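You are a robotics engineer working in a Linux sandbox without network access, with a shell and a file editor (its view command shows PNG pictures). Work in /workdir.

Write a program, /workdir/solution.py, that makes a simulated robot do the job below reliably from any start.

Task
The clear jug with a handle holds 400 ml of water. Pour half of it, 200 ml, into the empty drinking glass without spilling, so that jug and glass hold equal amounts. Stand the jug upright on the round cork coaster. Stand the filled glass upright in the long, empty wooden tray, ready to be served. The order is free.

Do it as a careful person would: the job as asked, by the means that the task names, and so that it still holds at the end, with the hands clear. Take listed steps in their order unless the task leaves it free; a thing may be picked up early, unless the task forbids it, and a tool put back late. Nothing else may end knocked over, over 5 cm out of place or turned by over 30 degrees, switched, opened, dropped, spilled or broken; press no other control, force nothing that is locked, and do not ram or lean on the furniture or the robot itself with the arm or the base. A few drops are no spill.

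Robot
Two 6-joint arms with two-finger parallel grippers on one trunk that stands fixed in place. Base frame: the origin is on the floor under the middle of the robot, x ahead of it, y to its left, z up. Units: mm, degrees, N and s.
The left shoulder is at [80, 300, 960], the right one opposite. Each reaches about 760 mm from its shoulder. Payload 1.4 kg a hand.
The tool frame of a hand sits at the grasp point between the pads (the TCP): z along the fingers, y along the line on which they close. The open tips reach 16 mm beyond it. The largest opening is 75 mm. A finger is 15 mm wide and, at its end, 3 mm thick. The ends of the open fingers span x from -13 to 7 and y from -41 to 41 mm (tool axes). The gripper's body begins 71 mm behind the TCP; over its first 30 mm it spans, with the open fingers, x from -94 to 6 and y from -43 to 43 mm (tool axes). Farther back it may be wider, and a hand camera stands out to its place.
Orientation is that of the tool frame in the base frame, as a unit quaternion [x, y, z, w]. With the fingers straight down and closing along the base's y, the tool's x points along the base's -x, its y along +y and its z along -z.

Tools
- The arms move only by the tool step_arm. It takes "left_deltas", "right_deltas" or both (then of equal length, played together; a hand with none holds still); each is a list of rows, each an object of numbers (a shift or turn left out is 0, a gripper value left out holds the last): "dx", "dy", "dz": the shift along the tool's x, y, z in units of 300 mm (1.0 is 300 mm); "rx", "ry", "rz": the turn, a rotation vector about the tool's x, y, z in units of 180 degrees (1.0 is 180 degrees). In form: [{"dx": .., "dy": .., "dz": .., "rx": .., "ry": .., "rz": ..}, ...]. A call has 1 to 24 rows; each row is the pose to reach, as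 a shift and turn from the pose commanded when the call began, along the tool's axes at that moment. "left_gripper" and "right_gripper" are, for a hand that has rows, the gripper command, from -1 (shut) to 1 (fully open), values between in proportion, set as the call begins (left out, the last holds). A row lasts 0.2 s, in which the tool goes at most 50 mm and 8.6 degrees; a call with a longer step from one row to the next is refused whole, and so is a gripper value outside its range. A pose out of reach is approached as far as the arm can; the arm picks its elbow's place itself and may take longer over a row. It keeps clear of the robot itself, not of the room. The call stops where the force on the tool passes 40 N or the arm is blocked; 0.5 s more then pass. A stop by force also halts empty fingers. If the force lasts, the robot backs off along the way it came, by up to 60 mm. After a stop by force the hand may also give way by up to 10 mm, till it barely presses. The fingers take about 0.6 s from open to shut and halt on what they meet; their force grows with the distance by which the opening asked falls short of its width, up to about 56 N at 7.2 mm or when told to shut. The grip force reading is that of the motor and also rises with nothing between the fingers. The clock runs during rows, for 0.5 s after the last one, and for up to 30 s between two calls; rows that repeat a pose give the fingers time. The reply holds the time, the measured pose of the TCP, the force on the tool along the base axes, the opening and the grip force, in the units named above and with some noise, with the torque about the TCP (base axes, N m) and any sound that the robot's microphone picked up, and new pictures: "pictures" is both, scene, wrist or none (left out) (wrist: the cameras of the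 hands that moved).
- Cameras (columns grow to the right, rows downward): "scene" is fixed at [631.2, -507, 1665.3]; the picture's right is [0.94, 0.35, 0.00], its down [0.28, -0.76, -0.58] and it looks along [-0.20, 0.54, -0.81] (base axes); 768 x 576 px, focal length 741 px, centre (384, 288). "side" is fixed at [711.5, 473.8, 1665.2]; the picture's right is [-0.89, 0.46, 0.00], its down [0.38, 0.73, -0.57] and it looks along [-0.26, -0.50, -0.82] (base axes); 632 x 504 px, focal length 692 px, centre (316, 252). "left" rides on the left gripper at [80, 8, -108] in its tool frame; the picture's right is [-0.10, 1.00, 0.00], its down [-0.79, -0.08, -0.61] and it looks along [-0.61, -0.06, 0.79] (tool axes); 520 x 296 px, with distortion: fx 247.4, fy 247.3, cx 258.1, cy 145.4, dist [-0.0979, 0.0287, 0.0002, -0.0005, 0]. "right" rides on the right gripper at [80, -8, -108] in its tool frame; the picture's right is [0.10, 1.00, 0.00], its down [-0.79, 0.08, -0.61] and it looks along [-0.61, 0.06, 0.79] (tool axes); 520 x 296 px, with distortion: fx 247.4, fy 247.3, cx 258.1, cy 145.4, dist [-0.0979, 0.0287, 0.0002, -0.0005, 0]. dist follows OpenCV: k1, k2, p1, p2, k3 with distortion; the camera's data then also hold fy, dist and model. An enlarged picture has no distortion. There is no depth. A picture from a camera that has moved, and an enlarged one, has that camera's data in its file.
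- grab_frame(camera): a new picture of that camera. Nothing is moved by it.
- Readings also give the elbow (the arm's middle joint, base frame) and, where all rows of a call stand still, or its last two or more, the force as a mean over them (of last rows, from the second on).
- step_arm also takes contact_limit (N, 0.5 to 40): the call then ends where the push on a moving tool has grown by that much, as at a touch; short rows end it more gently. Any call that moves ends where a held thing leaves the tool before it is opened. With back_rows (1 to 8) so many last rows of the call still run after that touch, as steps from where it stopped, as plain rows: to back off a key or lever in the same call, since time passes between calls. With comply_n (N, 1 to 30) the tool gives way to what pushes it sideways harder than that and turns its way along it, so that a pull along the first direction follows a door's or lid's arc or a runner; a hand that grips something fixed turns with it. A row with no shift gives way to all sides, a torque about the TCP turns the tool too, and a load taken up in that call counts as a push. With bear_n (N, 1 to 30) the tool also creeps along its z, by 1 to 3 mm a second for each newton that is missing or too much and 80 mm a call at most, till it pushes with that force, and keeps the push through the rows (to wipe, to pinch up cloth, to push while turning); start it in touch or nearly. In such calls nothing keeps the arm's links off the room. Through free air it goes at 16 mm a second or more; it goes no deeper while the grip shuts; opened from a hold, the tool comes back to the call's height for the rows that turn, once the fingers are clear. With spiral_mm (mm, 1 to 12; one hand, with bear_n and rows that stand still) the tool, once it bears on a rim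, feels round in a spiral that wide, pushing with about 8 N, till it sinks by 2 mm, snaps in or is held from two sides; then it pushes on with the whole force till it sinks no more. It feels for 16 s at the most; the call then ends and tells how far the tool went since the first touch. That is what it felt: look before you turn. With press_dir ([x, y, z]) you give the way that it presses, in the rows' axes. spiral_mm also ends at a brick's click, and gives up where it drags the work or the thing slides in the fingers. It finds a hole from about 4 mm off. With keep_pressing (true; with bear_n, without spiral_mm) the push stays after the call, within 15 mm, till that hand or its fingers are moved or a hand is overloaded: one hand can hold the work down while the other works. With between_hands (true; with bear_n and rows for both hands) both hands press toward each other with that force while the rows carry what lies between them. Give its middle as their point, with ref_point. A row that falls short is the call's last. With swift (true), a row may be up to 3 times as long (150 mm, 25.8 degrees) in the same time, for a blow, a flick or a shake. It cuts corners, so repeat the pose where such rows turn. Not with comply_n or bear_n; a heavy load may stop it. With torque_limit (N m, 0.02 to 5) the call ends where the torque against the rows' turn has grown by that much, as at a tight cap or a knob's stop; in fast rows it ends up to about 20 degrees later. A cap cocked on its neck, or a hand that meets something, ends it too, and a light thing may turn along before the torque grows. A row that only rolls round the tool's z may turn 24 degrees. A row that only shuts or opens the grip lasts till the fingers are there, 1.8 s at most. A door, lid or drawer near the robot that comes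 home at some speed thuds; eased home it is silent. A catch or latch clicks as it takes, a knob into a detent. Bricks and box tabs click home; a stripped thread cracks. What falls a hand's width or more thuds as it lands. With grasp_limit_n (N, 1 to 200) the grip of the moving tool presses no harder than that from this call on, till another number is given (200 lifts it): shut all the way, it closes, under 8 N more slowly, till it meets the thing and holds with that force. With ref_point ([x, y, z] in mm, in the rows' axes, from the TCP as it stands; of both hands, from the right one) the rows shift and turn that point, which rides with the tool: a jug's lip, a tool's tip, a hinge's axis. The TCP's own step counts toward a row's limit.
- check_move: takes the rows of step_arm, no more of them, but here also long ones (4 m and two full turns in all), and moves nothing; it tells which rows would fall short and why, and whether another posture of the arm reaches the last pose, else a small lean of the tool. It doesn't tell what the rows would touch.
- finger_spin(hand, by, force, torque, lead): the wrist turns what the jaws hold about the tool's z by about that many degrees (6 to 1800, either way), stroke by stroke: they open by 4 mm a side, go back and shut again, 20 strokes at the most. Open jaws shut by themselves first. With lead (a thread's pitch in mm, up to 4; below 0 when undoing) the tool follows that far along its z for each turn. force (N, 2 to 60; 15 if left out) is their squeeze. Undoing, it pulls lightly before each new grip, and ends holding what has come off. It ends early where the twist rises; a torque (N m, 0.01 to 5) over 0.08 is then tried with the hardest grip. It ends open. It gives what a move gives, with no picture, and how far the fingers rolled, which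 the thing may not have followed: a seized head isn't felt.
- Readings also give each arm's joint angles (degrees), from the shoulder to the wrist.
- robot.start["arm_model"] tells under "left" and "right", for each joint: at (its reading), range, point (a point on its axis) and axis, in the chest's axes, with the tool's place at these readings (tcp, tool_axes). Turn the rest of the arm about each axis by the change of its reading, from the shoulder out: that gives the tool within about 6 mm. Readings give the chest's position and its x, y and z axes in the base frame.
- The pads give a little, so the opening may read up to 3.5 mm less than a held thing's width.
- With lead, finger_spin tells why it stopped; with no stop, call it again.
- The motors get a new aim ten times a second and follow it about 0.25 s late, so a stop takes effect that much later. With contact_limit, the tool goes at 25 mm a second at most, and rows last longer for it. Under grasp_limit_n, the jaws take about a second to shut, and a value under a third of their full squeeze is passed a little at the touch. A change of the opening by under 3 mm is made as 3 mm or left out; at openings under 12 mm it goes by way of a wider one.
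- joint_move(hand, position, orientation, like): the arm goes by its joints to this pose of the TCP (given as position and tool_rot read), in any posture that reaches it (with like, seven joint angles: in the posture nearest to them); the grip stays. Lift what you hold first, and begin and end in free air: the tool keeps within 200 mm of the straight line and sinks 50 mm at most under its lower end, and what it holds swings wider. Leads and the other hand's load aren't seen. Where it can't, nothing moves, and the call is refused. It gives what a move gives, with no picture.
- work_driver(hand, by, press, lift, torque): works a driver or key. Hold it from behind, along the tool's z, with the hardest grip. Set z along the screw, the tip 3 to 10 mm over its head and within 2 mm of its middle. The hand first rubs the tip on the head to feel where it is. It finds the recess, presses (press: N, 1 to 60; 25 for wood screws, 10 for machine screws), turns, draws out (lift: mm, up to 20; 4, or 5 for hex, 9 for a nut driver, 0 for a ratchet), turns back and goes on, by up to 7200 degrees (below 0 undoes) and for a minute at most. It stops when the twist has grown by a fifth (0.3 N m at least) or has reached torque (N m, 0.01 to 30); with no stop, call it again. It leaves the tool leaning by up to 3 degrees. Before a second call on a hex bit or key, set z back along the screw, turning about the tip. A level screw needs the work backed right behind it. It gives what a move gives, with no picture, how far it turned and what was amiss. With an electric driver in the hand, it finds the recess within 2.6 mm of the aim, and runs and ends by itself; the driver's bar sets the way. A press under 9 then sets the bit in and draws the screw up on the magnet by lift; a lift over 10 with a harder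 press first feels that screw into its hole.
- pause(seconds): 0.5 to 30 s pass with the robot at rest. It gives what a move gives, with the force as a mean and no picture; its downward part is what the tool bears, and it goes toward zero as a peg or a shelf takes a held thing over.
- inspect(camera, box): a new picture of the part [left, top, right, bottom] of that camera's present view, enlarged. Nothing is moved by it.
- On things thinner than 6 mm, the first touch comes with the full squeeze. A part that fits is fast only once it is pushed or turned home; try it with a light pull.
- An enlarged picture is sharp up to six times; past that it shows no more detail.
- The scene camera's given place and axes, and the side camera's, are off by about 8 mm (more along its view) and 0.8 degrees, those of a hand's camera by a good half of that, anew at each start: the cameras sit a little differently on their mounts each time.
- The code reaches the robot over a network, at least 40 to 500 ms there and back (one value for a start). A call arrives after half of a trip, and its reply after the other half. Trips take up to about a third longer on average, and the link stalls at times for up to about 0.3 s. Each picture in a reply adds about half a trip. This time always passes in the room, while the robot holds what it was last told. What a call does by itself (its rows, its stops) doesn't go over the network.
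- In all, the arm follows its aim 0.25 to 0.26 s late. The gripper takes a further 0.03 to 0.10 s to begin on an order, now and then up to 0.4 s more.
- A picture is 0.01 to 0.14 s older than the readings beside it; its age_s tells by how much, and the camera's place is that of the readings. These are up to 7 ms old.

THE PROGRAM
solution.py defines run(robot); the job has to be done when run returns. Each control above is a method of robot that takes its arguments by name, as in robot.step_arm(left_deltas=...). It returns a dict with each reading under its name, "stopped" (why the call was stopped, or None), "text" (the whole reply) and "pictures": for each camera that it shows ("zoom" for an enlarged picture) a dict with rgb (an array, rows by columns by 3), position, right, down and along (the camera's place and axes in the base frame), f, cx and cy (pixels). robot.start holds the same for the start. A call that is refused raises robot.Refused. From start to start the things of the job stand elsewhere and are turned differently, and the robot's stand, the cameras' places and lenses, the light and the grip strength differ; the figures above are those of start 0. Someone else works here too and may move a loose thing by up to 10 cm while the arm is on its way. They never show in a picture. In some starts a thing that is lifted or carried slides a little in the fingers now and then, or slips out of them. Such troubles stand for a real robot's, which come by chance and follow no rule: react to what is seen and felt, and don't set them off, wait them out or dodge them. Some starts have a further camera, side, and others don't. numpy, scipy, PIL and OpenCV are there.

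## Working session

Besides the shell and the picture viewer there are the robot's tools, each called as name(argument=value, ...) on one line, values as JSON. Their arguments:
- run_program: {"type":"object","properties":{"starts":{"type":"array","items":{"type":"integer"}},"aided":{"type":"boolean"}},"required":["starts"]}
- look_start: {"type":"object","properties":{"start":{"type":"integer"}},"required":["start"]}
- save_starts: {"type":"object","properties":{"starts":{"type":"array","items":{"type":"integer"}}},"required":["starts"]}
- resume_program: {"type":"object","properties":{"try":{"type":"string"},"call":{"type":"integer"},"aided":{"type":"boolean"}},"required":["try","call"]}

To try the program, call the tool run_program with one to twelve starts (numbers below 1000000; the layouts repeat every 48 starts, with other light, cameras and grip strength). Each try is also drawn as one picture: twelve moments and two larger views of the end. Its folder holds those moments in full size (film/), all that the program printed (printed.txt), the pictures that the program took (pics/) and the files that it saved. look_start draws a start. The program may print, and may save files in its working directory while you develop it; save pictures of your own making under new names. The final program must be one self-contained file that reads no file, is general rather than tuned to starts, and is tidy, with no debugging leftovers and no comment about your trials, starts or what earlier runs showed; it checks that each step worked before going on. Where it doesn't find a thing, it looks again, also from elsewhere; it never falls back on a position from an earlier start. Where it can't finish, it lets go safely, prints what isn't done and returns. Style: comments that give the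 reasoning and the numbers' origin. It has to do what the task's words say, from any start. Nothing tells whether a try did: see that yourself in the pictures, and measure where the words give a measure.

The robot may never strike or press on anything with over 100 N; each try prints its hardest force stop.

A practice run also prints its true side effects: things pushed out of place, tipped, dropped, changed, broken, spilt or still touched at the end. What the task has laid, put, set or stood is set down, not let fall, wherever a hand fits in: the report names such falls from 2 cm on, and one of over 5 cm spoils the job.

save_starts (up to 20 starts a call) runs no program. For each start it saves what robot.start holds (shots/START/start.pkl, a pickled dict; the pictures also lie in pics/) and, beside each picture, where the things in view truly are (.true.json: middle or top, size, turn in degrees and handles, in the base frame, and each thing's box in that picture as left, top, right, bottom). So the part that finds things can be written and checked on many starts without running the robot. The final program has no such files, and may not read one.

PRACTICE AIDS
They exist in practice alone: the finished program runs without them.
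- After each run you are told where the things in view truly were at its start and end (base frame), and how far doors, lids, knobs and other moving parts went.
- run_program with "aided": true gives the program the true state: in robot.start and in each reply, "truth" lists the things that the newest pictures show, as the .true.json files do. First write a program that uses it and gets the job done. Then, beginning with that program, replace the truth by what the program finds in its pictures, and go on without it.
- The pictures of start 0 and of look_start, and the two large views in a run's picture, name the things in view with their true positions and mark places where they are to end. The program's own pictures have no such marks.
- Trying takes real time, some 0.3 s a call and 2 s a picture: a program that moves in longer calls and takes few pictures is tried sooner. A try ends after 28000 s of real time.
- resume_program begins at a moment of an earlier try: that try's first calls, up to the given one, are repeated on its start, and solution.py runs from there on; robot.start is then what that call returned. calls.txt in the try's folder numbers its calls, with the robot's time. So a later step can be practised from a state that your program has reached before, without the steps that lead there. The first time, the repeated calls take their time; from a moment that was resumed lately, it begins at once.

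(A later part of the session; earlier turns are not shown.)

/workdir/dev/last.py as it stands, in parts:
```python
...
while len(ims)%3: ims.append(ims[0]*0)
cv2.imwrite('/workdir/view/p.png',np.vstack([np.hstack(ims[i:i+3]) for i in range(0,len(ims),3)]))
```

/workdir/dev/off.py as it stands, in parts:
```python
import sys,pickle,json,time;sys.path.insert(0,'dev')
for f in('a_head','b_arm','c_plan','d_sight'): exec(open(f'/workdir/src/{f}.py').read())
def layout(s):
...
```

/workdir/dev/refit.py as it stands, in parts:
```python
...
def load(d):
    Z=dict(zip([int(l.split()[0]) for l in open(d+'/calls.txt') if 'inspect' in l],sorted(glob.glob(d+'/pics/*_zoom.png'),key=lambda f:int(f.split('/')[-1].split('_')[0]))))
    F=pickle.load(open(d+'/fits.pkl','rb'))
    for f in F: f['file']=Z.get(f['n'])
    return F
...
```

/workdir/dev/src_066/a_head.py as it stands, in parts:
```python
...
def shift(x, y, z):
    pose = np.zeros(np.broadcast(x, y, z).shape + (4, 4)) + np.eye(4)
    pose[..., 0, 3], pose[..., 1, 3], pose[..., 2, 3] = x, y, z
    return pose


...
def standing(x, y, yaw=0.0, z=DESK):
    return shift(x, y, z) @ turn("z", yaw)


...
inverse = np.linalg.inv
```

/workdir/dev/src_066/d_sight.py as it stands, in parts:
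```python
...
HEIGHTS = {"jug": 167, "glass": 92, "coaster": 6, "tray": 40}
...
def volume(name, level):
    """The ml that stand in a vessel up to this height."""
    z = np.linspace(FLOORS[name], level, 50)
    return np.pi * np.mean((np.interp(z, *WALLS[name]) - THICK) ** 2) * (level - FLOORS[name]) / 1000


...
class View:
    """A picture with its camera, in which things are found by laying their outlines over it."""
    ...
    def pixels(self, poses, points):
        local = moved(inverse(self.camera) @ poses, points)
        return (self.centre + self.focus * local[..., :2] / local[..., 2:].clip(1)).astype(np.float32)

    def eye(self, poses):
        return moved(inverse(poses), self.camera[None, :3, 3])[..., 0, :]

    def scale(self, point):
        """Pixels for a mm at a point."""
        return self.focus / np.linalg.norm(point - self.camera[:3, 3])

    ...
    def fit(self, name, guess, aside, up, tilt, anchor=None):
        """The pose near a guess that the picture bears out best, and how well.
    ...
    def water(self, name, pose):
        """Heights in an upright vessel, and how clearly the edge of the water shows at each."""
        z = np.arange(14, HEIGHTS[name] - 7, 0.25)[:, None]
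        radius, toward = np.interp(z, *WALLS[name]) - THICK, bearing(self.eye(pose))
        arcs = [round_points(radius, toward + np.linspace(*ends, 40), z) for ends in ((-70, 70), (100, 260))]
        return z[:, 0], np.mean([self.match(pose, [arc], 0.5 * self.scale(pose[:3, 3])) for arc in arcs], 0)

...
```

run_program(starts=[191864,254458,735285,97129,654593,543134,644294,25336,900700,538741,896645,462675])

```text
start 191864: the program ran to its end; ended at 387 s after 312 calls; force stops 0; side effects: none; picture: runs/066_start191864/film.png
truly, at the start (base frame, mm): water jug middle [596.0, -255.0, 834.0], turned 170.0 degrees; tumbler middle [369.0, 53.0, 796.0], turned 78.0 degrees; coaster top [418.0, -205.0, 756.0], turned 156.0 degrees; string tray top [650.0, 7.0, 754.0], turned 178.0 degrees; practice notebook middle [470.0, 300.0, 758.0], turned -84.0 degrees; coaster middle [418.0, -205.0, 753.0], turned 156.0 degrees; pencil middle [440.0, 415.0, 756.0], turned 7.0 degrees; mahogany ukulele middle [477.0, 720.0, 789.0], turned -26.0 degrees; computer mouse middle [730.0, 245.0, 771.0], turned -80.0 degrees; desk pad middle [594.0, 604.0, 751.0], turned -90.0 degrees; desk lamp arm middle [677.0, 305.0, 1181.0], turned to 0.1 degrees (shut -25.0, open 30.0); string tray middle [650.0, 7.0, 770.0], turned 178.0 degrees; mahogany ukulele e string middle [486.0, 724.0, 818.0], slid to 0.0 (shut 0.0, open 3.0); keyboard middle [755.0, 515.0, 765.0], turned -86.0 degrees; mahogany ukulele c string middle [476.0, 729.0, 818.0], slid to 0.0 (shut 0.0, open 3.0)
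truly, at the end (base frame, mm): water jug middle [409.0, -214.0, 840.0], turned -122.0 degrees; tumbler middle [601.0, 10.0, 800.0], turned 76.0 degrees; coaster top [417.0, -204.0, 756.0], turned 156.0 degrees; string tray top [650.0, 7.0, 754.0], turned 178.0 degrees; mahogany ukulele middle [477.0, 720.0, 789.0], turned -26.0 degrees; pencil middle [440.0, 415.0, 756.0], turned 7.0 degrees; mahogany ukulele g string middle [466.0, 734.0, 818.0], slid to 0.0 (shut 0.0, open 3.0); mahogany ukulele c string middle [476.0, 729.0, 818.0], slid to 0.0 (shut 0.0, open 3.0); mahogany ukulele e string middle [486.0, 724.0, 818.0], slid to 0.0 (shut 0.0, open 3.0); thick old black string middle [427.0, 778.0, 753.0]; felt pick middle [351.0, 821.0, 754.0], turned -90.0 degrees; practice notebook middle [470.0, 300.0, 758.0], turned -84.0 degrees; desk pad middle [594.0, 604.0, 751.0], turned -90.0 degrees
truly, parts that move: desk lamp arm turns from -25 (shut) to 30 (open) degrees: 0.1 at the start, 0.1 to 0.1 on the way, 0.1 at the end; mahogany ukulele e string slides from 0 (shut) to 3 (open) mm: 0 at the start, 0 to 0 on the way, 0 at the end; mahogany ukulele c string slides from 0 (shut) to 3 (open) mm: 0 at the start, 0 to 0 on the way, 0 at the end; mahogany ukulele g string slides from 0 (shut) to 3 (open) mm: 0 at the start, 0 to 0 on the way, 0 at the end; desk lamp button slides from 0 (shut) to 3 (open) mm: -0 at the start, -0 to -0 on the way, -0 at the end
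Done: the glass holds 203 ml.

start 254458: the program ran to its end; ended at 453 s after 356 calls; force stops 0; side effects: none; picture: runs/066_start254458/film.png
truly, at the start (base frame, mm): water jug middle [560.0, -16.0, 834.0], turned 78.0 degrees; tumbler middle [399.0, 128.0, 796.0], turned -131.0 degrees; coaster top [434.0, -113.0, 756.0], turned -1.0 degrees; string tray top [771.0, 129.0, 754.0], turned -92.0 degrees; practice notebook middle [520.0, 450.0, 758.0], turned -84.0 degrees; coaster middle [434.0, -113.0, 753.0], turned -1.0 degrees; pencil middle [490.0, 565.0, 756.0], turned 7.0 degrees; computer mouse middle [780.0, 395.0, 771.0], turned -80.0 degrees; string tray middle [771.0, 129.0, 770.0], turned -92.0 degrees
truly, at the end (base frame, mm): water jug middle [453.0, -120.0, 840.0], turned -47.0 degrees; tumbler middle [771.0, 129.0, 800.0], turned -139.0 degrees; coaster top [435.0, -112.0, 756.0], turned 0.0 degrees; string tray top [771.0, 129.0, 754.0], turned -92.0 degrees; pencil middle [490.0, 565.0, 756.0], turned 7.0 degrees; mahogany ukulele middle [527.0, 870.0, 789.0], turned -26.0 degrees
truly, parts that move: desk lamp arm turns from -25 (shut) to 30 (open) degrees: 0.1 at the start, 0.1 to 0.1 on the way, 0.1 at the end; top desk drawer unit drawer slides from 0 (shut) to 455 (open) mm: 0 at the start, 0 to 0 on the way, 0 at the end; desk lamp button slides from 0 (shut) to 3 (open) mm: -0 at the start, -0 to -0 on the way, -0 at the end
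Trouble: the fingers missed the glass.
Done: the glass holds 197 ml.

start 735285: the program ran to its end; ended at 408 s after 287 calls; force stops 0; side effects: none; picture: runs/066_start735285/film.png
truly, at the start (base frame, mm): water jug middle [634.0, -239.0, 834.0], turned -41.0 degrees; tumbler middle [485.0, 48.0, 796.0], turned -31.0 degrees; coaster top [360.0, -93.0, 756.0], turned -166.0 degrees; string tray top [685.0, 33.0, 754.0], turned 56.0 degrees; practice notebook middle [470.0, 300.0, 758.0], turned -84.0 degrees; pencil middle [440.0, 415.0, 756.0], turned 7.0 degrees; coaster middle [360.0, -93.0, 753.0], turned -166.0 degrees; mahogany ukulele middle [477.0, 720.0, 789.0], turned -26.0 degrees; computer mouse middle [730.0, 245.0, 771.0], turned -80.0 degrees; desk pad middle [594.0, 604.0, 751.0], turned -90.0 degrees; desk lamp arm middle [677.0, 305.0, 1181.0], turned to 0.1 degrees (shut -25.0, open 30.0); string tray middle [685.0, 33.0, 770.0], turned 56.0 degrees; mahogany ukulele a string middle [496.0, 719.0, 818.0], slid to 0.0 (shut 0.0, open 3.0); mahogany ukulele e string middle [486.0, 724.0, 818.0], slid to 0.0 (shut 0.0, open 3.0); keyboard middle [755.0, 515.0, 765.0], turned -86.0 degrees; mahogany ukulele c string middle [476.0, 729.0, 818.0], slid to 0.0 (shut 0.0, open 3.0)
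truly, at the end (base frame, mm): water jug middle [381.0, -99.0, 840.0], turned -20.0 degrees; tumbler middle [670.0, 18.0, 800.0], turned -32.0 degrees; coaster top [360.0, -93.0, 756.0], turned -166.0 degrees; string tray top [685.0, 33.0, 754.0], turned 56.0 degrees; mahogany ukulele middle [477.0, 720.0, 789.0], turned -26.0 degrees; pencil middle [440.0, 415.0, 756.0], turned 7.0 degrees; mahogany ukulele g string middle [466.0, 734.0, 818.0], slid to 0.0 (shut 0.0, open 3.0); mahogany ukulele c string middle [476.0, 729.0, 818.0], slid to 0.0 (shut 0.0, open 3.0); mahogany ukulele e string middle [486.0, 724.0, 818.0], slid to 0.0 (shut 0.0, open 3.0); mahogany ukulele a string middle [496.0, 719.0, 818.0], slid to 0.0 (shut 0.0, open 3.0); practice notebook middle [470.0, 300.0, 758.0], turned -84.0 degrees; felt pick middle [351.0, 821.0, 754.0], turned -90.0 degrees; desk pad middle [594.0, 604.0, 751.0], turned -90.0 degrees
truly, parts that move: desk lamp arm turns from -25 (shut) to 30 (open) degrees: 0.1 at the start, 0.1 to 0.1 on the way, 0.1 at the end; mahogany ukulele a string slides from 0 (shut) to 3 (open) mm: 0 at the start, 0 to 0 on the way, 0 at the end; mahogany ukulele e string slides from 0 (shut) to 3 (open) mm: 0 at the start, 0 to 0 on the way, 0 at the end; mahogany ukulele c string slides from 0 (shut) to 3 (open) mm: 0 at the start, 0 to 0 on the way, 0 at the end; mahogany ukulele g string slides from 0 (shut) to 3 (open) mm: 0 at the start, 0 to 0 on the way, 0 at the end; desk lamp button slides from 0 (shut) to 3 (open) mm: -0 at the start, -0 to -0 on the way, -0 at the end
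Trouble: the tray has been moved.
Done: the glass holds 208 ml.

start 97129: the program ran to its end; ended at 525 s after 349 calls; force stops 0; side effects: none; picture: runs/066_start97129/film.png
truly, at the start (base frame, mm): water jug middle [592.0, -204.0, 834.0], turned 97.0 degrees; tumbler middle [532.0, 30.0, 796.0], turned 53.0 degrees; coaster top [403.0, -203.0, 756.0], turned -31.0 degrees; string tray top [756.0, -88.0, 754.0], turned 104.0 degrees; coaster middle [403.0, -203.0, 753.0], turned -31.0 degrees; practice notebook middle [520.0, 300.0, 758.0], turned -84.0 degrees; pencil middle [490.0, 415.0, 756.0], turned 7.0 degrees; mahogany ukulele middle [527.0, 720.0, 789.0], turned -26.0 degrees; computer mouse middle [780.0, 245.0, 771.0], turned -80.0 degrees; desk pad middle [644.0, 604.0, 751.0], turned -90.0 degrees; string tray middle [756.0, -88.0, 770.0], turned 104.0 degrees; desk lamp arm middle [727.0, 305.0, 1181.0], turned to 0.1 degrees (shut -25.0, open 30.0)
truly, at the end (base frame, mm): water jug middle [398.0, -224.0, 840.0], turned -111.0 degrees; tumbler middle [739.0, -94.0, 800.0], turned 64.0 degrees; coaster top [403.0, -203.0, 756.0], turned -30.0 degrees; string tray top [756.0, -88.0, 754.0], turned 104.0 degrees; mahogany ukulele middle [527.0, 720.0, 789.0], turned -26.0 degrees; pencil middle [490.0, 415.0, 756.0], turned 7.0 degrees; mahogany ukulele c string middle [526.0, 729.0, 818.0], slid to 0.0 (shut 0.0, open 3.0); felt pick middle [401.0, 821.0, 754.0], turned -90.0 degrees; practice notebook middle [520.0, 300.0, 758.0], turned -84.0 degrees
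truly, parts that move: desk lamp arm turns from -25 (shut) to 30 (open) degrees: 0.1 at the start, 0.1 to 0.1 on the way, 0.1 at the end; mahogany ukulele c string slides from 0 (shut) to 3 (open) mm: 0 at the start, 0 to 0 on the way, 0 at the end; desk lamp button slides from 0 (shut) to 3 (open) mm: -0 at the start, -0 to -0 on the way, -0 at the end
Done: the glass holds 194 ml.

start 654593: the program ran to its end; ended at 439 s after 345 calls; force stops 0; side effects: none; picture: runs/066_start654593/film.png
truly, at the start (base frame, mm): water jug middle [607.0, -222.0, 834.0], turned 95.0 degrees; tumbler middle [472.0, 74.0, 796.0], turned 171.0 degrees; coaster top [392.0, -106.0, 756.0], turned -113.0 degrees; string tray top [691.0, 91.0, 754.0], turned 1.0 degrees; practice notebook middle [470.0, 300.0, 758.0], turned -84.0 degrees; pencil middle [440.0, 415.0, 756.0], turned 7.0 degrees; coaster middle [392.0, -106.0, 753.0], turned -113.0 degrees; mahogany ukulele middle [477.0, 720.0, 789.0], turned -26.0 degrees; computer mouse middle [730.0, 245.0, 771.0], turned -80.0 degrees; string tray middle [691.0, 91.0, 770.0], turned 1.0 degrees; desk pad middle [594.0, 604.0, 751.0], turned -90.0 degrees; desk lamp arm middle [677.0, 305.0, 1181.0], turned to 0.1 degrees (shut -25.0, open 30.0); keyboard middle [755.0, 515.0, 765.0], turned -86.0 degrees; mahogany ukulele e string middle [486.0, 724.0, 818.0], slid to 0.0 (shut 0.0, open 3.0); mahogany ukulele c string middle [476.0, 729.0, 818.0], slid to 0.0 (shut 0.0, open 3.0)
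truly, at the end (base frame, mm): water jug middle [400.0, -126.0, 840.0], turned -93.0 degrees; tumbler middle [656.0, 90.0, 800.0], turned 168.0 degrees; coaster top [397.0, -104.0, 756.0], turned -111.0 degrees; string tray top [691.0, 91.0, 754.0], turned 1.0 degrees; mahogany ukulele middle [477.0, 720.0, 789.0], turned -26.0 degrees; pencil middle [440.0, 415.0, 756.0], turned 7.0 degrees; mahogany ukulele c string middle [476.0, 729.0, 818.0], slid to 0.0 (shut 0.0, open 3.0); mahogany ukulele e string middle [486.0, 724.0, 818.0], slid to 0.0 (shut 0.0, open 3.0); practice notebook middle [470.0, 300.0, 758.0], turned -84.0 degrees; desk pad middle [594.0, 604.0, 751.0], turned -90.0 degrees
truly, parts that move: desk lamp arm turns from -25 (shut) to 30 (open) degrees: 0.1 at the start, 0.1 to 0.1 on the way, 0.1 at the end; mahogany ukulele e string slides from 0 (shut) to 3 (open) mm: 0 at the start, 0 to 0 on the way, 0 at the end; mahogany ukulele c string slides from 0 (shut) to 3 (open) mm: 0 at the start, 0 to 0 on the way, 0 at the end; mahogany ukulele g string slides from 0 (shut) to 3 (open) mm: 0 at the start, 0 to 0 on the way, 0 at the end; mahogany ukulele a string slides from 0 (shut) to 3 (open) mm: 0 at the start, 0 to 0 on the way, 0 at the end; desk lamp button slides from 0 (shut) to 3 (open) mm: -0 at the start, -0 to -0 on the way, -0 at the end
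Done: the glass holds 196 ml.

start 543134: the program ran to its end; ended at 413 s after 338 calls; force stops 0; side effects: none; picture: runs/066_start543134/film.png
truly, at the start (base frame, mm): water jug middle [542.0, -100.0, 834.0], turned -73.0 degrees; tumbler middle [542.0, 123.0, 796.0], turned -36.0 degrees; coaster top [400.0, -155.0, 756.0], turned -71.0 degrees; string tray top [700.0, -17.0, 754.0], turned -88.0 degrees; practice notebook middle [470.0, 350.0, 758.0], turned -84.0 degrees; coaster middle [400.0, -155.0, 753.0], turned -71.0 degrees; pencil middle [440.0, 465.0, 756.0], turned 7.0 degrees; computer mouse middle [730.0, 295.0, 771.0], turned -80.0 degrees; mahogany ukulele middle [477.0, 770.0, 789.0], turned -26.0 degrees; desk lamp arm middle [677.0, 355.0, 1181.0], turned to 0.1 degrees (shut -25.0, open 30.0); desk pad middle [594.0, 654.0, 751.0], turned -90.0 degrees; string tray middle [700.0, -17.0, 770.0], turned -88.0 degrees
truly, at the end (base frame, mm): water jug middle [417.0, -159.0, 840.0], turned -19.0 degrees; tumbler middle [699.0, 38.0, 800.0], turned -59.0 degrees; string tray top [700.0, -17.0, 754.0], turned -88.0 degrees; mahogany ukulele middle [477.0, 770.0, 789.0], turned -26.0 degrees; pencil middle [440.0, 465.0, 756.0], turned 7.0 degrees; practice notebook middle [470.0, 350.0, 758.0], turned -84.0 degrees; mahogany ukulele c string middle [476.0, 779.0, 818.0], slid to 0.0 (shut 0.0, open 3.0); mahogany ukulele e string middle [486.0, 774.0, 818.0], slid to 0.0 (shut 0.0, open 3.0)
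truly, parts that move: desk lamp arm turns from -25 (shut) to 30 (open) degrees: 0.1 at the start, 0.1 to 0.1 on the way, 0.1 at the end; mahogany ukulele c string slides from 0 (shut) to 3 (open) mm: 0 at the start, 0 to 0 on the way, 0 at the end; mahogany ukulele e string slides from 0 (shut) to 3 (open) mm: 0 at the start, 0 to 0 on the way, 0 at the end; desk lamp button slides from 0 (shut) to 3 (open) mm: -0 at the start, -0 to -0 on the way, -0 at the end; mahogany ukulele g string slides from 0 (shut) to 3 (open) mm: 0 at the start, 0 to 0 on the way, 0 at the end; mahogany ukulele a string slides from 0 (shut) to 3 (open) mm: 0 at the start, 0 to 0 on the way, 0 at the end
Done: the glass holds 202 ml.

start 644294: the program ran to its end; ended at 405 s after 295 calls; force stops 0; side effects: none; picture: runs/066_start644294/film.png
truly, at the start (base frame, mm): water jug middle [477.0, -160.0, 834.0], turned -99.0 degrees; tumbler middle [380.0, 123.0, 796.0], turned 146.0 degrees; coaster top [349.0, -105.0, 756.0], turned 177.0 degrees; string tray top [657.0, 13.0, 754.0], turned 1.0 degrees; practice notebook middle [470.0, 300.0, 758.0], turned -84.0 degrees; pencil middle [440.0, 415.0, 756.0], turned 7.0 degrees; coaster middle [349.0, -105.0, 753.0], turned 177.0 degrees; mahogany ukulele middle [477.0, 720.0, 789.0], turned -26.0 degrees; computer mouse middle [730.0, 245.0, 771.0], turned -80.0 degrees; desk pad middle [594.0, 604.0, 751.0], turned -90.0 degrees; string tray middle [657.0, 13.0, 770.0], turned 1.0 degrees; desk lamp arm middle [677.0, 305.0, 1181.0], turned to 0.1 degrees (shut -25.0, open 30.0); keyboard middle [755.0, 515.0, 765.0], turned -86.0 degrees; mahogany ukulele e string middle [486.0, 724.0, 818.0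], slid to 0.0 (shut 0.0, open 3.0); mahogany ukulele c string middle [476.0, 729.0, 818.0], slid to 0.0 (shut 0.0, open 3.0)
truly, at the end (base frame, mm): water jug middle [374.0, -108.0, 840.0], turned -14.0 degrees; tumbler middle [609.0, 8.0, 800.0], turned 148.0 degrees; coaster top [350.0, -104.0, 756.0], turned 178.0 degrees; string tray top [657.0, 13.0, 754.0], turned 1.0 degrees; mahogany ukulele middle [477.0, 720.0, 789.0], turned -26.0 degrees; pencil middle [440.0, 415.0, 756.0], turned 7.0 degrees; mahogany ukulele g string middle [466.0, 734.0, 818.0], slid to 0.0 (shut 0.0, open 3.0); mahogany ukulele c string middle [476.0, 729.0, 818.0], slid to 0.0 (shut 0.0, open 3.0); mahogany ukulele e string middle [486.0, 724.0, 818.0], slid to 0.0 (shut 0.0, open 3.0); mahogany ukulele a string middle [496.0, 719.0, 818.0], slid to 0.0 (shut 0.0, open 3.0); practice notebook middle [470.0, 300.0, 758.0], turned -84.0 degrees; felt pick middle [351.0, 821.0, 754.0], turned -90.0 degrees; desk pad middle [594.0, 604.0, 751.0], turned -90.0 degrees
truly, parts that move: desk lamp arm turns from -25 (shut) to 30 (open) degrees: 0.1 at the start, 0.1 to 0.1 on the way, 0.1 at the end; mahogany ukulele e string slides from 0 (shut) to 3 (open) mm: 0 at the start, 0 to 0 on the way, 0 at the end; mahogany ukulele c string slides from 0 (shut) to 3 (open) mm: 0 at the start, 0 to 0 on the way, 0 at the end; mahogany ukulele g string slides from 0 (shut) to 3 (open) mm: 0 at the start, 0 to 0 on the way, 0 at the end; mahogany ukulele a string slides from 0 (shut) to 3 (open) mm: 0 at the start, 0 to 0 on the way, 0 at the end
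Done: the glass holds 198 ml.

start 25336: the program ran to its end; ended at 549 s after 376 calls; force stops 0; side effects: none; picture: runs/066_start25336/film.png
truly, at the start (base frame, mm): water jug middle [456.0, -138.0, 834.0], turned 76.0 degrees; tumbler middle [386.0, 174.0, 796.0], turned 134.0 degrees; coaster top [321.0, -171.0, 756.0], turned -169.0 degrees; string tray top [672.0, -17.0, 754.0], turned -59.0 degrees; practice notebook middle [420.0, 350.0, 758.0], turned -84.0 degrees; coaster middle [321.0, -171.0, 753.0], turned -169.0 degrees; pencil middle [390.0, 465.0, 756.0], turned 7.0 degrees; computer mouse middle [680.0, 295.0, 771.0], turned -80.0 degrees; desk lamp arm middle [627.0, 355.0, 1181.0], turned to 0.1 degrees (shut -25.0, open 30.0); mahogany ukulele middle [427.0, 770.0, 789.0], turned -26.0 degrees; desk pad middle [544.0, 654.0, 751.0], turned -90.0 degrees; string tray middle [672.0, -17.0, 770.0], turned -59.0 degrees; keyboard middle [705.0, 565.0, 765.0], turned -86.0 degrees
truly, at the end (base frame, mm): water jug middle [342.0, -176.0, 840.0], turned -20.0 degrees; tumbler middle [647.0, 34.0, 800.0], turned 144.0 degrees; coaster top [322.0, -171.0, 756.0], turned -168.0 degrees; string tray top [672.0, -17.0, 754.0], turned -59.0 degrees
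truly, parts that move: desk lamp arm turns from -25 (shut) to 30 (open) degrees: 0.1 at the start, 0.1 to 0.1 on the way, 0.1 at the end; desk lamp button slides from 0 (shut) to 3 (open) mm: -0 at the start, -0 to -0 on the way, -0 at the end; top desk drawer unit drawer slides from 0 (shut) to 455 (open) mm: 0 at the start, 0 to 0 on the way, 0 at the end
Trouble: the right arm stopped: stopped (right hand): the held thing left the tool; the commanded pose is now the measured one.
Trouble: the right arm stopped: stopped in row 13 (right hand): the held thing left the tool; the commanded pose is now the measured one.
Done: the glass holds 199 ml.

start 900700: the program ran to its end; ended at 549 s after 342 calls; force stops 0; side effects: none; picture: runs/066_start900700/film.png
truly, at the start (base frame, mm): water jug middle [587.0, -269.0, 834.0], turned -174.0 degrees; tumbler middle [564.0, -18.0, 796.0], turned 121.0 degrees; coaster top [372.0, -170.0, 756.0], turned -72.0 degrees; string tray top [757.0, -27.0, 754.0], turned -67.0 degrees; pencil middle [440.0, 365.0, 756.0], turned 7.0 degrees; practice notebook middle [470.0, 250.0, 758.0], turned -84.0 degrees; coaster middle [372.0, -170.0, 753.0], turned -72.0 degrees; mahogany ukulele middle [477.0, 670.0, 789.0], turned -26.0 degrees; desk pad middle [594.0, 554.0, 751.0], turned -90.0 degrees; computer mouse middle [730.0, 195.0, 771.0], turned -80.0 degrees; mahogany ukulele a string middle [496.0, 669.0, 818.0], slid to 0.0 (shut 0.0, open 3.0); mahogany ukulele e string middle [486.0, 674.0, 818.0], slid to 0.0 (shut 0.0, open 3.0); mahogany ukulele c string middle [476.0, 679.0, 818.0], slid to 0.0 (shut 0.0, open 3.0); mahogany ukulele g string middle [466.0, 684.0, 818.0], slid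 to 0.0 (shut 0.0, open 3.0); desk lamp arm middle [677.0, 255.0, 1181.0], turned to 0.1 degrees (shut -25.0, open 30.0); keyboard middle [755.0, 465.0, 765.0], turned -86.0 degrees
truly, at the end (base frame, mm): water jug middle [388.0, -182.0, 840.0], turned -41.0 degrees; tumbler middle [721.0, 30.0, 800.0], turned 111.0 degrees; string tray top [757.0, -27.0, 754.0], turned -67.0 degrees; mahogany ukulele middle [477.0, 670.0, 789.0], turned -26.0 degrees; mahogany ukulele g string middle [466.0, 684.0, 818.0], slid to 0.0 (shut 0.0, open 3.0); mahogany ukulele c string middle [476.0, 679.0, 818.0], slid to 0.0 (shut 0.0, open 3.0); mahogany ukulele e string middle [486.0, 674.0, 818.0], slid to 0.0 (shut 0.0, open 3.0); mahogany ukulele a string middle [496.0, 669.0, 818.0], slid to 0.0 (shut 0.0, open 3.0); pencil middle [440.0, 365.0, 756.0], turned 7.0 degrees; practice notebook middle [470.0, 250.0, 758.0], turned -84.0 degrees; desk pad middle [594.0, 554.0, 751.0], turned -90.0 degrees; green-dot string sleeve middle [534.0, 744.0, 752.0], its own corners [[522.0, 811.0, 752.0], [465.0, 730.0, 752.0], [547.0, 677.0, 752.0], [603.0, 756.0, 752.0]], 100% lying open
truly, parts that move: mahogany ukulele a string slides from 0 (shut) to 3 (open) mm: 0 at the start, 0 to 0 on the way, 0 at the end; mahogany ukulele e string slides from 0 (shut) to 3 (open) mm: 0 at the start, 0 to 0 on the way, 0 at the end; mahogany ukulele c string slides from 0 (shut) to 3 (open) mm: 0 at the start, 0 to 0 on the way, 0 at the end; mahogany ukulele g string slides from 0 (shut) to 3 (open) mm: 0 at the start, 0 to 0 on the way, 0 at the end; desk lamp arm turns from -25 (shut) to 30 (open) degrees: 0.1 at the start, 0.1 to 0.1 on the way, 0.1 at the end; desk lamp button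 slides from 0 (shut) to 3 (open) mm: -0 at the start, -0 to -0 on the way, -0 at the end
Done: the glass holds 193 ml.

start 538741: the program ran to its end; ended at 409 s after 332 calls; force stops 0; side effects: none; picture: runs/066_start538741/film.png
truly, at the start (base frame, mm): water jug middle [549.0, -103.0, 834.0], turned 116.0 degrees; tumbler middle [403.0, 35.0, 796.0], turned 28.0 degrees; coaster top [394.0, -185.0, 756.0], turned -25.0 degrees; string tray top [691.0, 134.0, 754.0], turned 18.0 degrees; practice notebook middle [470.0, 350.0, 758.0], turned -84.0 degrees; coaster middle [394.0, -185.0, 753.0], turned -25.0 degrees; pencil middle [440.0, 465.0, 756.0], turned 7.0 degrees; computer mouse middle [730.0, 295.0, 771.0], turned -80.0 degrees; string tray middle [691.0, 134.0, 770.0], turned 18.0 degrees; mahogany ukulele middle [477.0, 770.0, 789.0], turned -26.0 degrees; desk lamp arm middle [677.0, 355.0, 1181.0], turned to 0.1 degrees (shut -25.0, open 30.0); desk pad middle [594.0, 654.0, 751.0], turned -90.0 degrees
truly, at the end (base frame, mm): water jug middle [427.0, -182.0, 840.0], turned 4.0 degrees; tumbler middle [647.0, 118.0, 800.0], turned 49.0 degrees; coaster top [394.0, -185.0, 756.0], turned -23.0 degrees; string tray top [691.0, 134.0, 754.0], turned 18.0 degrees; pencil middle [440.0, 465.0, 756.0], turned 7.0 degrees; mahogany ukulele middle [477.0, 770.0, 789.0], turned -26.0 degrees; practice notebook middle [470.0, 350.0, 758.0], turned -84.0 degrees; coaster middle [394.0, -185.0, 753.0], turned -23.0 degrees
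truly, parts that move: desk lamp arm turns from -25 (shut) to 30 (open) degrees: 0.1 at the start, 0.1 to 0.1 on the way, 0.1 at the end; desk lamp button slides from 0 (shut) to 3 (open) mm: -0 at the start, -0 to -0 on the way, -0 at the end
Done: the glass holds 201 ml.

start 896645: the program ran to its end; ended at 527 s after 472 calls; force stops 0; side effects: none; picture: runs/066_start896645/film.png
truly, at the start (base frame, mm): water jug middle [567.0, -125.0, 834.0], turned 143.0 degrees; tumbler middle [437.0, 26.0, 796.0], turned 142.0 degrees; coaster top [300.0, -153.0, 756.0], turned -99.0 degrees; string tray top [678.0, 58.0, 754.0], turned -5.0 degrees; practice notebook middle [420.0, 350.0, 758.0], turned -84.0 degrees; pencil middle [390.0, 465.0, 756.0], turned 7.0 degrees; coaster middle [300.0, -153.0, 753.0], turned -99.0 degrees; computer mouse middle [680.0, 295.0, 771.0], turned -80.0 degrees; desk lamp arm middle [627.0, 355.0, 1181.0], turned to 0.1 degrees (shut -25.0, open 30.0); mahogany ukulele middle [427.0, 770.0, 789.0], turned -26.0 degrees; string tray middle [678.0, 58.0, 770.0], turned -5.0 degrees; desk pad middle [544.0, 654.0, 751.0], turned -90.0 degrees; keyboard middle [705.0, 565.0, 765.0], turned -86.0 degrees
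truly, at the end (base frame, mm): water jug middle [311.0, -160.0, 840.0], turned -32.0 degrees; tumbler middle [630.0, 66.0, 800.0], turned 143.0 degrees; coaster top [306.0, -148.0, 756.0], turned -98.0 degrees; string tray top [678.0, 58.0, 754.0], turned -5.0 degrees; mahogany ukulele middle [427.0, 770.0, 789.0], turned -26.0 degrees; pencil middle [390.0, 465.0, 756.0], turned 7.0 degrees; practice notebook middle [420.0, 350.0, 758.0], turned -84.0 degrees; mahogany ukulele c string middle [426.0, 779.0, 818.0], slid to 0.0 (shut 0.0, open 3.0); mahogany ukulele e string middle [436.0, 774.0, 818.0], slid to 0.0 (shut 0.0, open 3.0); desk pad middle [544.0, 654.0, 751.0], turned -90.0 degrees; felt pick middle [301.0, 871.0, 754.0], turned -90.0 degrees
truly, parts that move: desk lamp arm turns from -25 (shut) to 30 (open) degrees: 0.1 at the start, 0.1 to 0.1 on the way, 0.1 at the end; mahogany ukulele c string slides from 0 (shut) to 3 (open) mm: 0 at the start, 0 to 0 on the way, 0 at the end; mahogany ukulele e string slides from 0 (shut) to 3 (open) mm: 0 at the start, 0 to 0 on the way, 0 at the end; desk lamp button slides from 0 (shut) to 3 (open) mm: -0 at the start, -0 to -0 on the way, -0 at the end
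Done: the glass holds 195 ml.

start 462675: the program ran to its end; ended at 429 s after 357 calls; force stops 0; side effects: none; picture: runs/066_start462675/film.png
truly, at the start (base frame, mm): water jug middle [531.0, -263.0, 834.0], turned 153.0 degrees; tumbler middle [577.0, -17.0, 796.0], turned -154.0 degrees; coaster top [353.0, -153.0, 756.0], turned 131.0 degrees; string tray top [756.0, -71.0, 754.0], turned -92.0 degrees; pencil middle [440.0, 365.0, 756.0], turned 7.0 degrees; practice notebook middle [470.0, 250.0, 758.0], turned -84.0 degrees; coaster middle [353.0, -153.0, 753.0], turned 131.0 degrees; mahogany ukulele middle [477.0, 670.0, 789.0], turned -26.0 degrees; desk pad middle [594.0, 554.0, 751.0], turned -90.0 degrees; computer mouse middle [730.0, 195.0, 771.0], turned -80.0 degrees; mahogany ukulele a string middle [496.0, 669.0, 818.0], slid to 0.0 (shut 0.0, open 3.0); mahogany ukulele e string middle [486.0, 674.0, 818.0], slid to 0.0 (shut 0.0, open 3.0); mahogany ukulele c string middle [476.0, 679.0, 818.0], slid to 0.0 (shut 0.0, open 3.0); mahogany ukulele g string middle [466.0, 684.0, 818.0], slid to 0.0 (shut 0.0, open 3.0); desk lamp arm middle [677.0, 255.0, 1181.0], turned to 0.1 degrees (shut -25.0, open 30.0); keyboard middle [755.0, 465.0, 765.0], turned -86.0 degrees
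truly, at the end (base frame, mm): water jug middle [374.0, -166.0, 840.0], turned -24.0 degrees; tumbler middle [738.0, -113.0, 800.0], turned -141.0 degrees; coaster top [353.0, -151.0, 756.0], turned 131.0 degrees; string tray top [756.0, -71.0, 754.0], turned -92.0 degrees; mahogany ukulele middle [477.0, 670.0, 789.0], turned -26.0 degrees; mahogany ukulele g string middle [466.0, 684.0, 818.0], slid to 0.0 (shut 0.0, open 3.0); mahogany ukulele c string middle [476.0, 679.0, 818.0], slid to 0.0 (shut 0.0, open 3.0); mahogany ukulele e string middle [486.0, 674.0, 818.0], slid to 0.0 (shut 0.0, open 3.0); mahogany ukulele a string middle [496.0, 669.0, 818.0], slid to 0.0 (shut 0.0, open 3.0); pencil middle [440.0, 365.0, 756.0], turned 7.0 degrees; felt pick middle [351.0, 771.0, 754.0], turned -90.0 degrees; peach-dot string sleeve middle [438.0, 802.0, 752.0], its own corners [[384.0, 843.0, 752.0], [399.0, 746.0, 752.0], [494.0, 760.0, 752.0], [477.0, 860.0, 752.0]], 100% lying open; torn plain string sleeve middle [398.0, 831.0, 752.0], its own corners [[346.0, 866.0, 752.0], [358.0, 783.0, 752.0], [440.0, 779.0, 752.0], [443.0, 886.0, 752.0]], 100% lying open; desk pad middle [594.0, 554.0, 751.0], turned -90.0 degrees; practice notebook middle [470.0, 250.0, 758.0], turned -84.0 degrees
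truly, parts that move: mahogany ukulele a string slides from 0 (shut) to 3 (open) mm: 0 at the start, 0 to 0 on the way, 0 at the end; mahogany ukulele e string slides from 0 (shut) to 3 (open) mm: 0 at the start, 0 to 0 on the way, 0 at the end; mahogany ukulele c string slides from 0 (shut) to 3 (open) mm: 0 at the start, 0 to 0 on the way, 0 at the end; mahogany ukulele g string slides from 0 (shut) to 3 (open) mm: 0 at the start, 0 to 0 on the way, 0 at the end; desk lamp arm turns from -25 (shut) to 30 (open) degrees: 0.1 at the start, 0.1 to 0.1 on the way, 0.1 at the end; desk lamp button slides from 0 (shut) to 3 (open) mm: -0 at the start, -0 to -0 on the way, -0 at the end
Done: the glass holds 197 ml.
```

```bash
cd /workdir; python - <<'E'
import numpy as np,cv2,glob,json
R={191864:((409,-214,-122),(417,-204),(601,10),(650,7,178)),254458:((453,-120,-47),(435,-112),(771,129),(771,129,-92)),735285:((381,-99,-20),(360,-93),(670,18),(685,33,56)),97129:((398,-224,-111),(403,-203),(739,-94),(756,-88,104)),654593:((400,-126,-93),(397,-104),(656,90),(691,91,1)),543134:((417,-159,-19),(400,-155),(699,38),(700,-17,-88)),644294:((374,-108,-14),(350,-104),(609,8),(657,13,1)),25336:((342,-176,-20),(322,-171),(647,34),(672,-17,-59)),900700:((388,-182,-41),(372,-170),(721,30),(757,-27,-67)),538741:((427,-182,4),(394,-185),(647,118),(691,134,18)),896645:((311,-160,-32),(306,-148),(630,66),(678,58,-5)),462675:((374,-166,-24),(353,-151),(738,-113),(756,-71,-92))}
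import sys
for f in('a_head','b_arm','c_plan','d_sight'): exec(open(f'/workdir/src/{f}.py').read())
tiles=[]
for s,(j,c,g,t) in R.items():
    J=standing(j[0],j[1],j[2],756)@shift(-17.5,0,0);G=standing(*g,0,754)
    out='%d jug off %.0f glass in tray %s'%(s,np.hypot(J[0,3]-c[0],J[1,3]-c[1]),(inverse(standing(*t))@G)[:2,3].round())
    fs=sorted(glob.glob(f'runs/066_start{s}/pics/*_zoom.png'),key=lambda f:int(f.split('/')[-1].split('_')[0]))[-12:]
    for name,P in(('jug',J),('glass',G)):
        best=None
        for f in fs:
            d=json.load(open(f[:-3]+'json'));d={k:np.array(v) if isinstance(v,list) else v for k,v in d.items()};d['rgb']=cv2.imread(f)[...,::-1];v=View(d)
            m=P[:3,3]+[0,0,HEIGHTS[name]/2];px=v.pixels(np.eye(4),[m])[0];h,w=d['rgb'].shape[:2]
            if v.scale(m)>1.2 and abs(px[0]-w/2)<w/4 and abs(px[1]-h/2)<h/4:
                p,r=v.fit(name,P,10,10,0.5);z,cl=v.water(name,p);cl[z<22]=0
                if best is None or cl.max()>best[0]: best=(cl.max(),volume(name,z[cl.argmax()]),d['rgb'],px,v.scale(m))
        if best:
            out+=' | %s %.0f ml (%.2f)'%(name,best[1],best[0]);r=int(best[4]*(115 if name=='jug' else 75));im=cv2.getRectSubPix(np.ascontiguousarray(best[2][...,::-1]),(2*r,2*r),tuple(map(float,best[3])));im=cv2.resize(im,(260,260),interpolation=cv2.INTER_AREA)
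        else: im=np.zeros((260,260,3),np.uint8)
        cv2.putText(im,str(s),(3,16),0,.5,(0,255,255),1);tiles.append(im)
    print(out,flush=True)
cv2.imwrite('view/p.png',np.vstack([np.hstack(tiles[i:i+6]) for i in range(0,24,6)]))
E
```

```text
191864 jug off 5 glass in tray [49. -1.] | jug 216 ml (0.63) | glass 190 ml (0.67)
254458 jug off 8 glass in tray [0. 0.] | jug 219 ml (0.44) | glass 186 ml (0.60)
735285 jug off 5 glass in tray [-21.   4.] | jug 221 ml (0.68) | glass 197 ml (0.56)
97129 jug off 5 glass in tray [-2. 18.] | jug 205 ml (0.61) | glass 192 ml (0.63)
654593 jug off 6 glass in tray [-35.  -0.] | jug 221 ml (0.57) | glass 189 ml (0.60)
543134 jug off 2 glass in tray [-55.   1.] | jug 213 ml (0.84) | glass 202 ml (0.70)
644294 jug off 7 glass in tray [-48.  -4.] | glass 184 ml (0.67)
25336 jug off 4 glass in tray [-57.   5.] | glass 200 ml (0.62)
900700 jug off 3 glass in tray [-67. -11.] | jug 249 ml (0.41) | glass 195 ml (0.65)
538741 jug off 16 glass in tray [-47.  -2.] | glass 219 ml (0.50)
896645 jug off 10 glass in tray [-49.   4.] | jug 210 ml (0.73) | glass 177 ml (0.63)
462675 jug off 9 glass in tray [ 43. -17.] | glass 188 ml (0.72)
```

View /workdir/view/p.png

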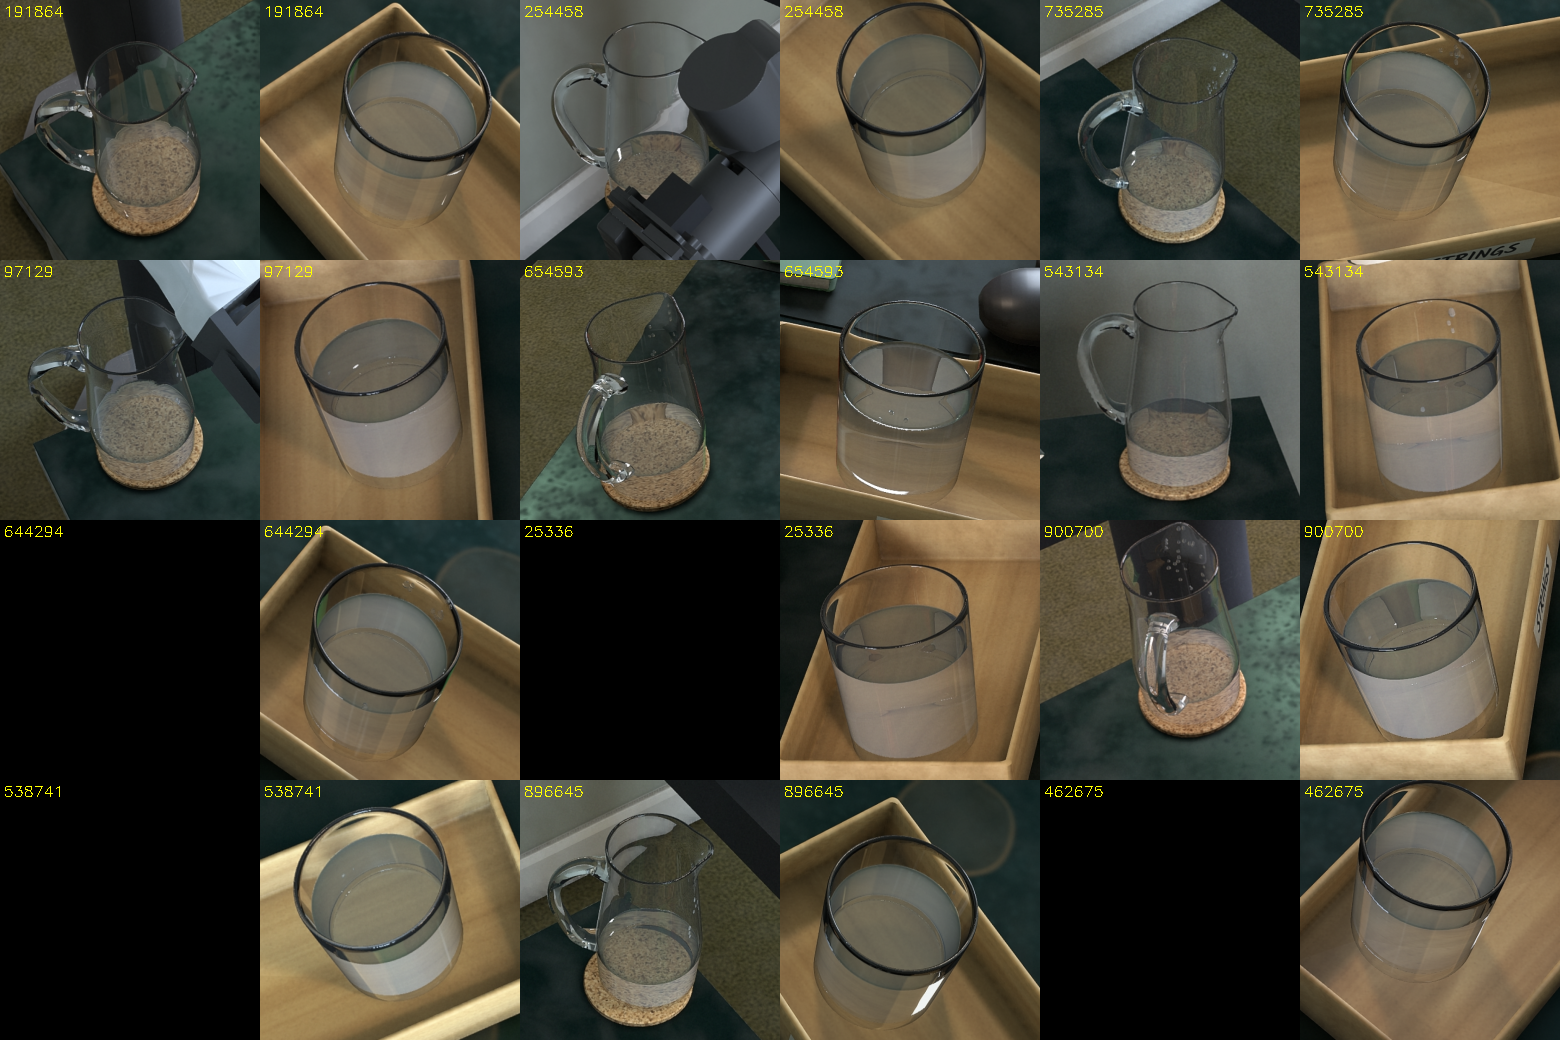

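View /workdir/runs/066_start25336/film.png

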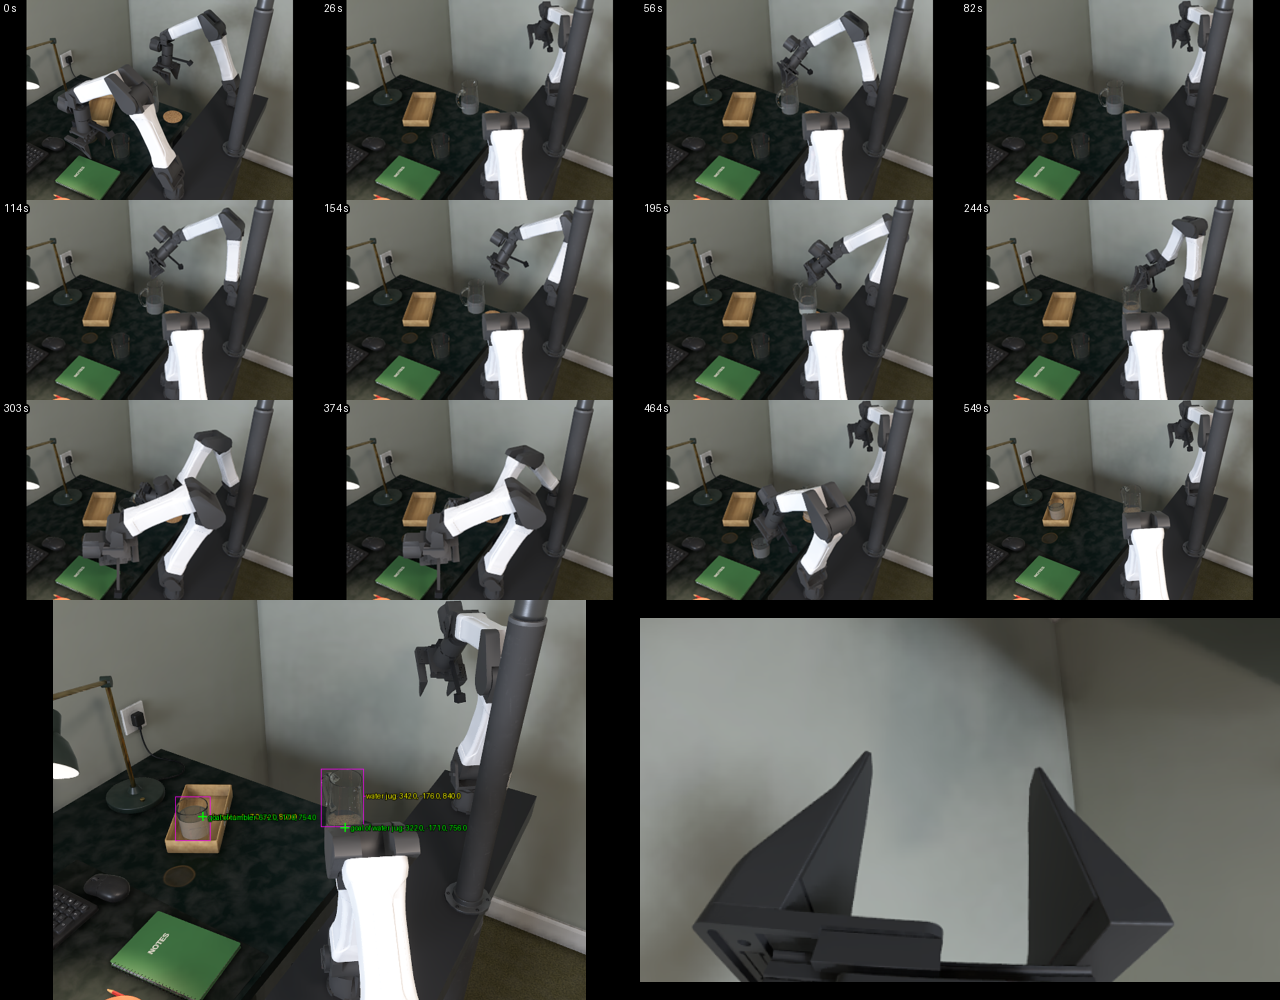

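```bash
cd /workdir; cat dev/exp_dump.py | head -40; cat dev/dump.py | head -30; grep -l -i "dump" runs/*/solution.py | while read f; do d=$(dirname $f); if grep -q -i "def dump\|_dump\|DUMP" $f; then echo $d; fi; done | head -20; for f in runs/*/solution.py; do echo "$(basename $(dirname $f) | cut -c1-3) $(grep -h -E "^FLOORS" $f | head -1)"; done | uniq -f1 | grep FLOORS; python -c "
import json;print([t for t in json.load(open('/workdir/shots/39/pics/000_scene.true.json'))['things'] if 'jug' in t['name'] or 'tumb' in t['name']])"
```

```text
def run(robot):
    np.set_printoptions(precision=1,suppress=True,linewidth=200)
    L,R=Arm(robot,'left'),Arm(robot,'right')
    if L.opening<30:
        a=L;J=standing(660,60,0,808);a.mass=0.42;name='glass'
    else:
        a=R;name='jug';a.mass=0.52;J=a.pose@inverse(HANDLE_GRIP)
    a.load_at=(inverse(a.pose)@J@WEIGHS_AT[name])[:3]
    a.regain()
    if name=='glass':
        a.straight(shift(-100,-20,70)@a.target,halts=False)
        a.straight(shift(470,-20,960)@pointing(-38,20),halts=False)
        q=a.aim.copy();q[5]=116
        a.follow(np.linspace(a.aim,q,30),pace=6,mass=0.22,learn=False)
        a.wait(5)
        a.straight(a.target@turn('y',25),halts=False)
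    else:
        a.straight(shift(0,0,70)@a.target,halts=False)
        G=standing(480,-130,0,760)
        a.straight(pouring(G,93,40,830)@HANDLE_GRIP,halts=False)
        a.follow(a.joints(pouring(G,93,np.linspace(40,125,30),830)@HANDLE_GRIP),pace=6,mass=0.32,learn=False)
    a.wait(10);print(a.joints(a.pose),[t for t in robot.inspect(camera='scene',box=[0,0,768,576])['truth'] if t['name'] in('tumbler','water jug')])

# ---- calibration experiment: empty the jug beside the glass, so that the report tells the amount
class _End(Exception): pass
_prun=Pouring.run
def _dump(s,righting):
    if POUR_FIRST: _prun(s,righting)
    print('estimate',s.job.poured,'fills',s.job.fills)
    s.job.park(s.job.left)
    s.glass=s.glass@turn('z',s.heading-heading_of(s.glass))@shift(-120,0,25)
    s.arm.straight(s.poses(READY)@s.hold.grip,pace=15)
    s.tip(56,30)
    for t in (70,80,90,100,108,114):
        ps,s.tilt=s.poses(np.linspace(s.tilt,t,12)),t
        s.arm.follow(s.arm.joints(ps@s.hold.grip).clip(Arm.LOW,Arm.HIGH),pace=10,mass=np.interp(t,[64,95],[min(.72,s.arm.mass),.32]),learn=False);s.arm.wait(2)
    s.arm.wait(8);print('tilt',np.degrees(np.arccos(s.hold.pose[2,2])))
    raise _End
Pouring.run=_dump
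_run2=run
def run(robot):
    try: _run2(robot)
    except _End: pass
runs/003_start0
runs/006_start14
runs/007_start14
runs/008_start14
runs/009_start14
runs/013_start14
runs/014_start14
runs/020_start18
runs/021_start0
runs/022_start1
runs/022_start2
runs/022_start3
runs/022_start4
runs/023_start5
runs/024_start5
runs/025_start5
runs/026_start0
runs/031_start0
runs/031_start1
runs/031_start2
023 FLOORS = {"jug": 5.0, "glass": 10.0}
031 FLOORS = {"jug": 3.0, "glass": 12.0}
033 FLOORS = {"jug": 2.0, "glass": 12.0}
036 FLOORS = {"jug": 2.0, "glass": 12.0}
041 FLOORS = {"jug": 2.0, "glass": 12.0}
045 FLOORS = {"jug": 2.0, "glass": 12.0}
055 FLOORS = {"jug": 2.0, "glass": 12.0}
064 FLOORS = {"jug": 2.0, "glass": 12.0}
[{'name': 'water jug', 'centre': [566.0, -125.0, 834.0], 'size': [140.0, 95.0, 168.0], 'yaw': 103.0, 'tilt': 0, 'foot_top_z': [750.0, 918.0], 'handles': [[551.0, -63.0, 857.0]], 'box': [353, 361, 424, 491]}, {'name': 'tumbler', 'centre': [500.0, 128.0, 796.0], 'size': [80.0, 78.0, 92.0], 'yaw': 117.0, 'tilt': 0, 'foot_top_z': [750.0, 842.0], 'box': [439, 261, 492, 333]}]
```

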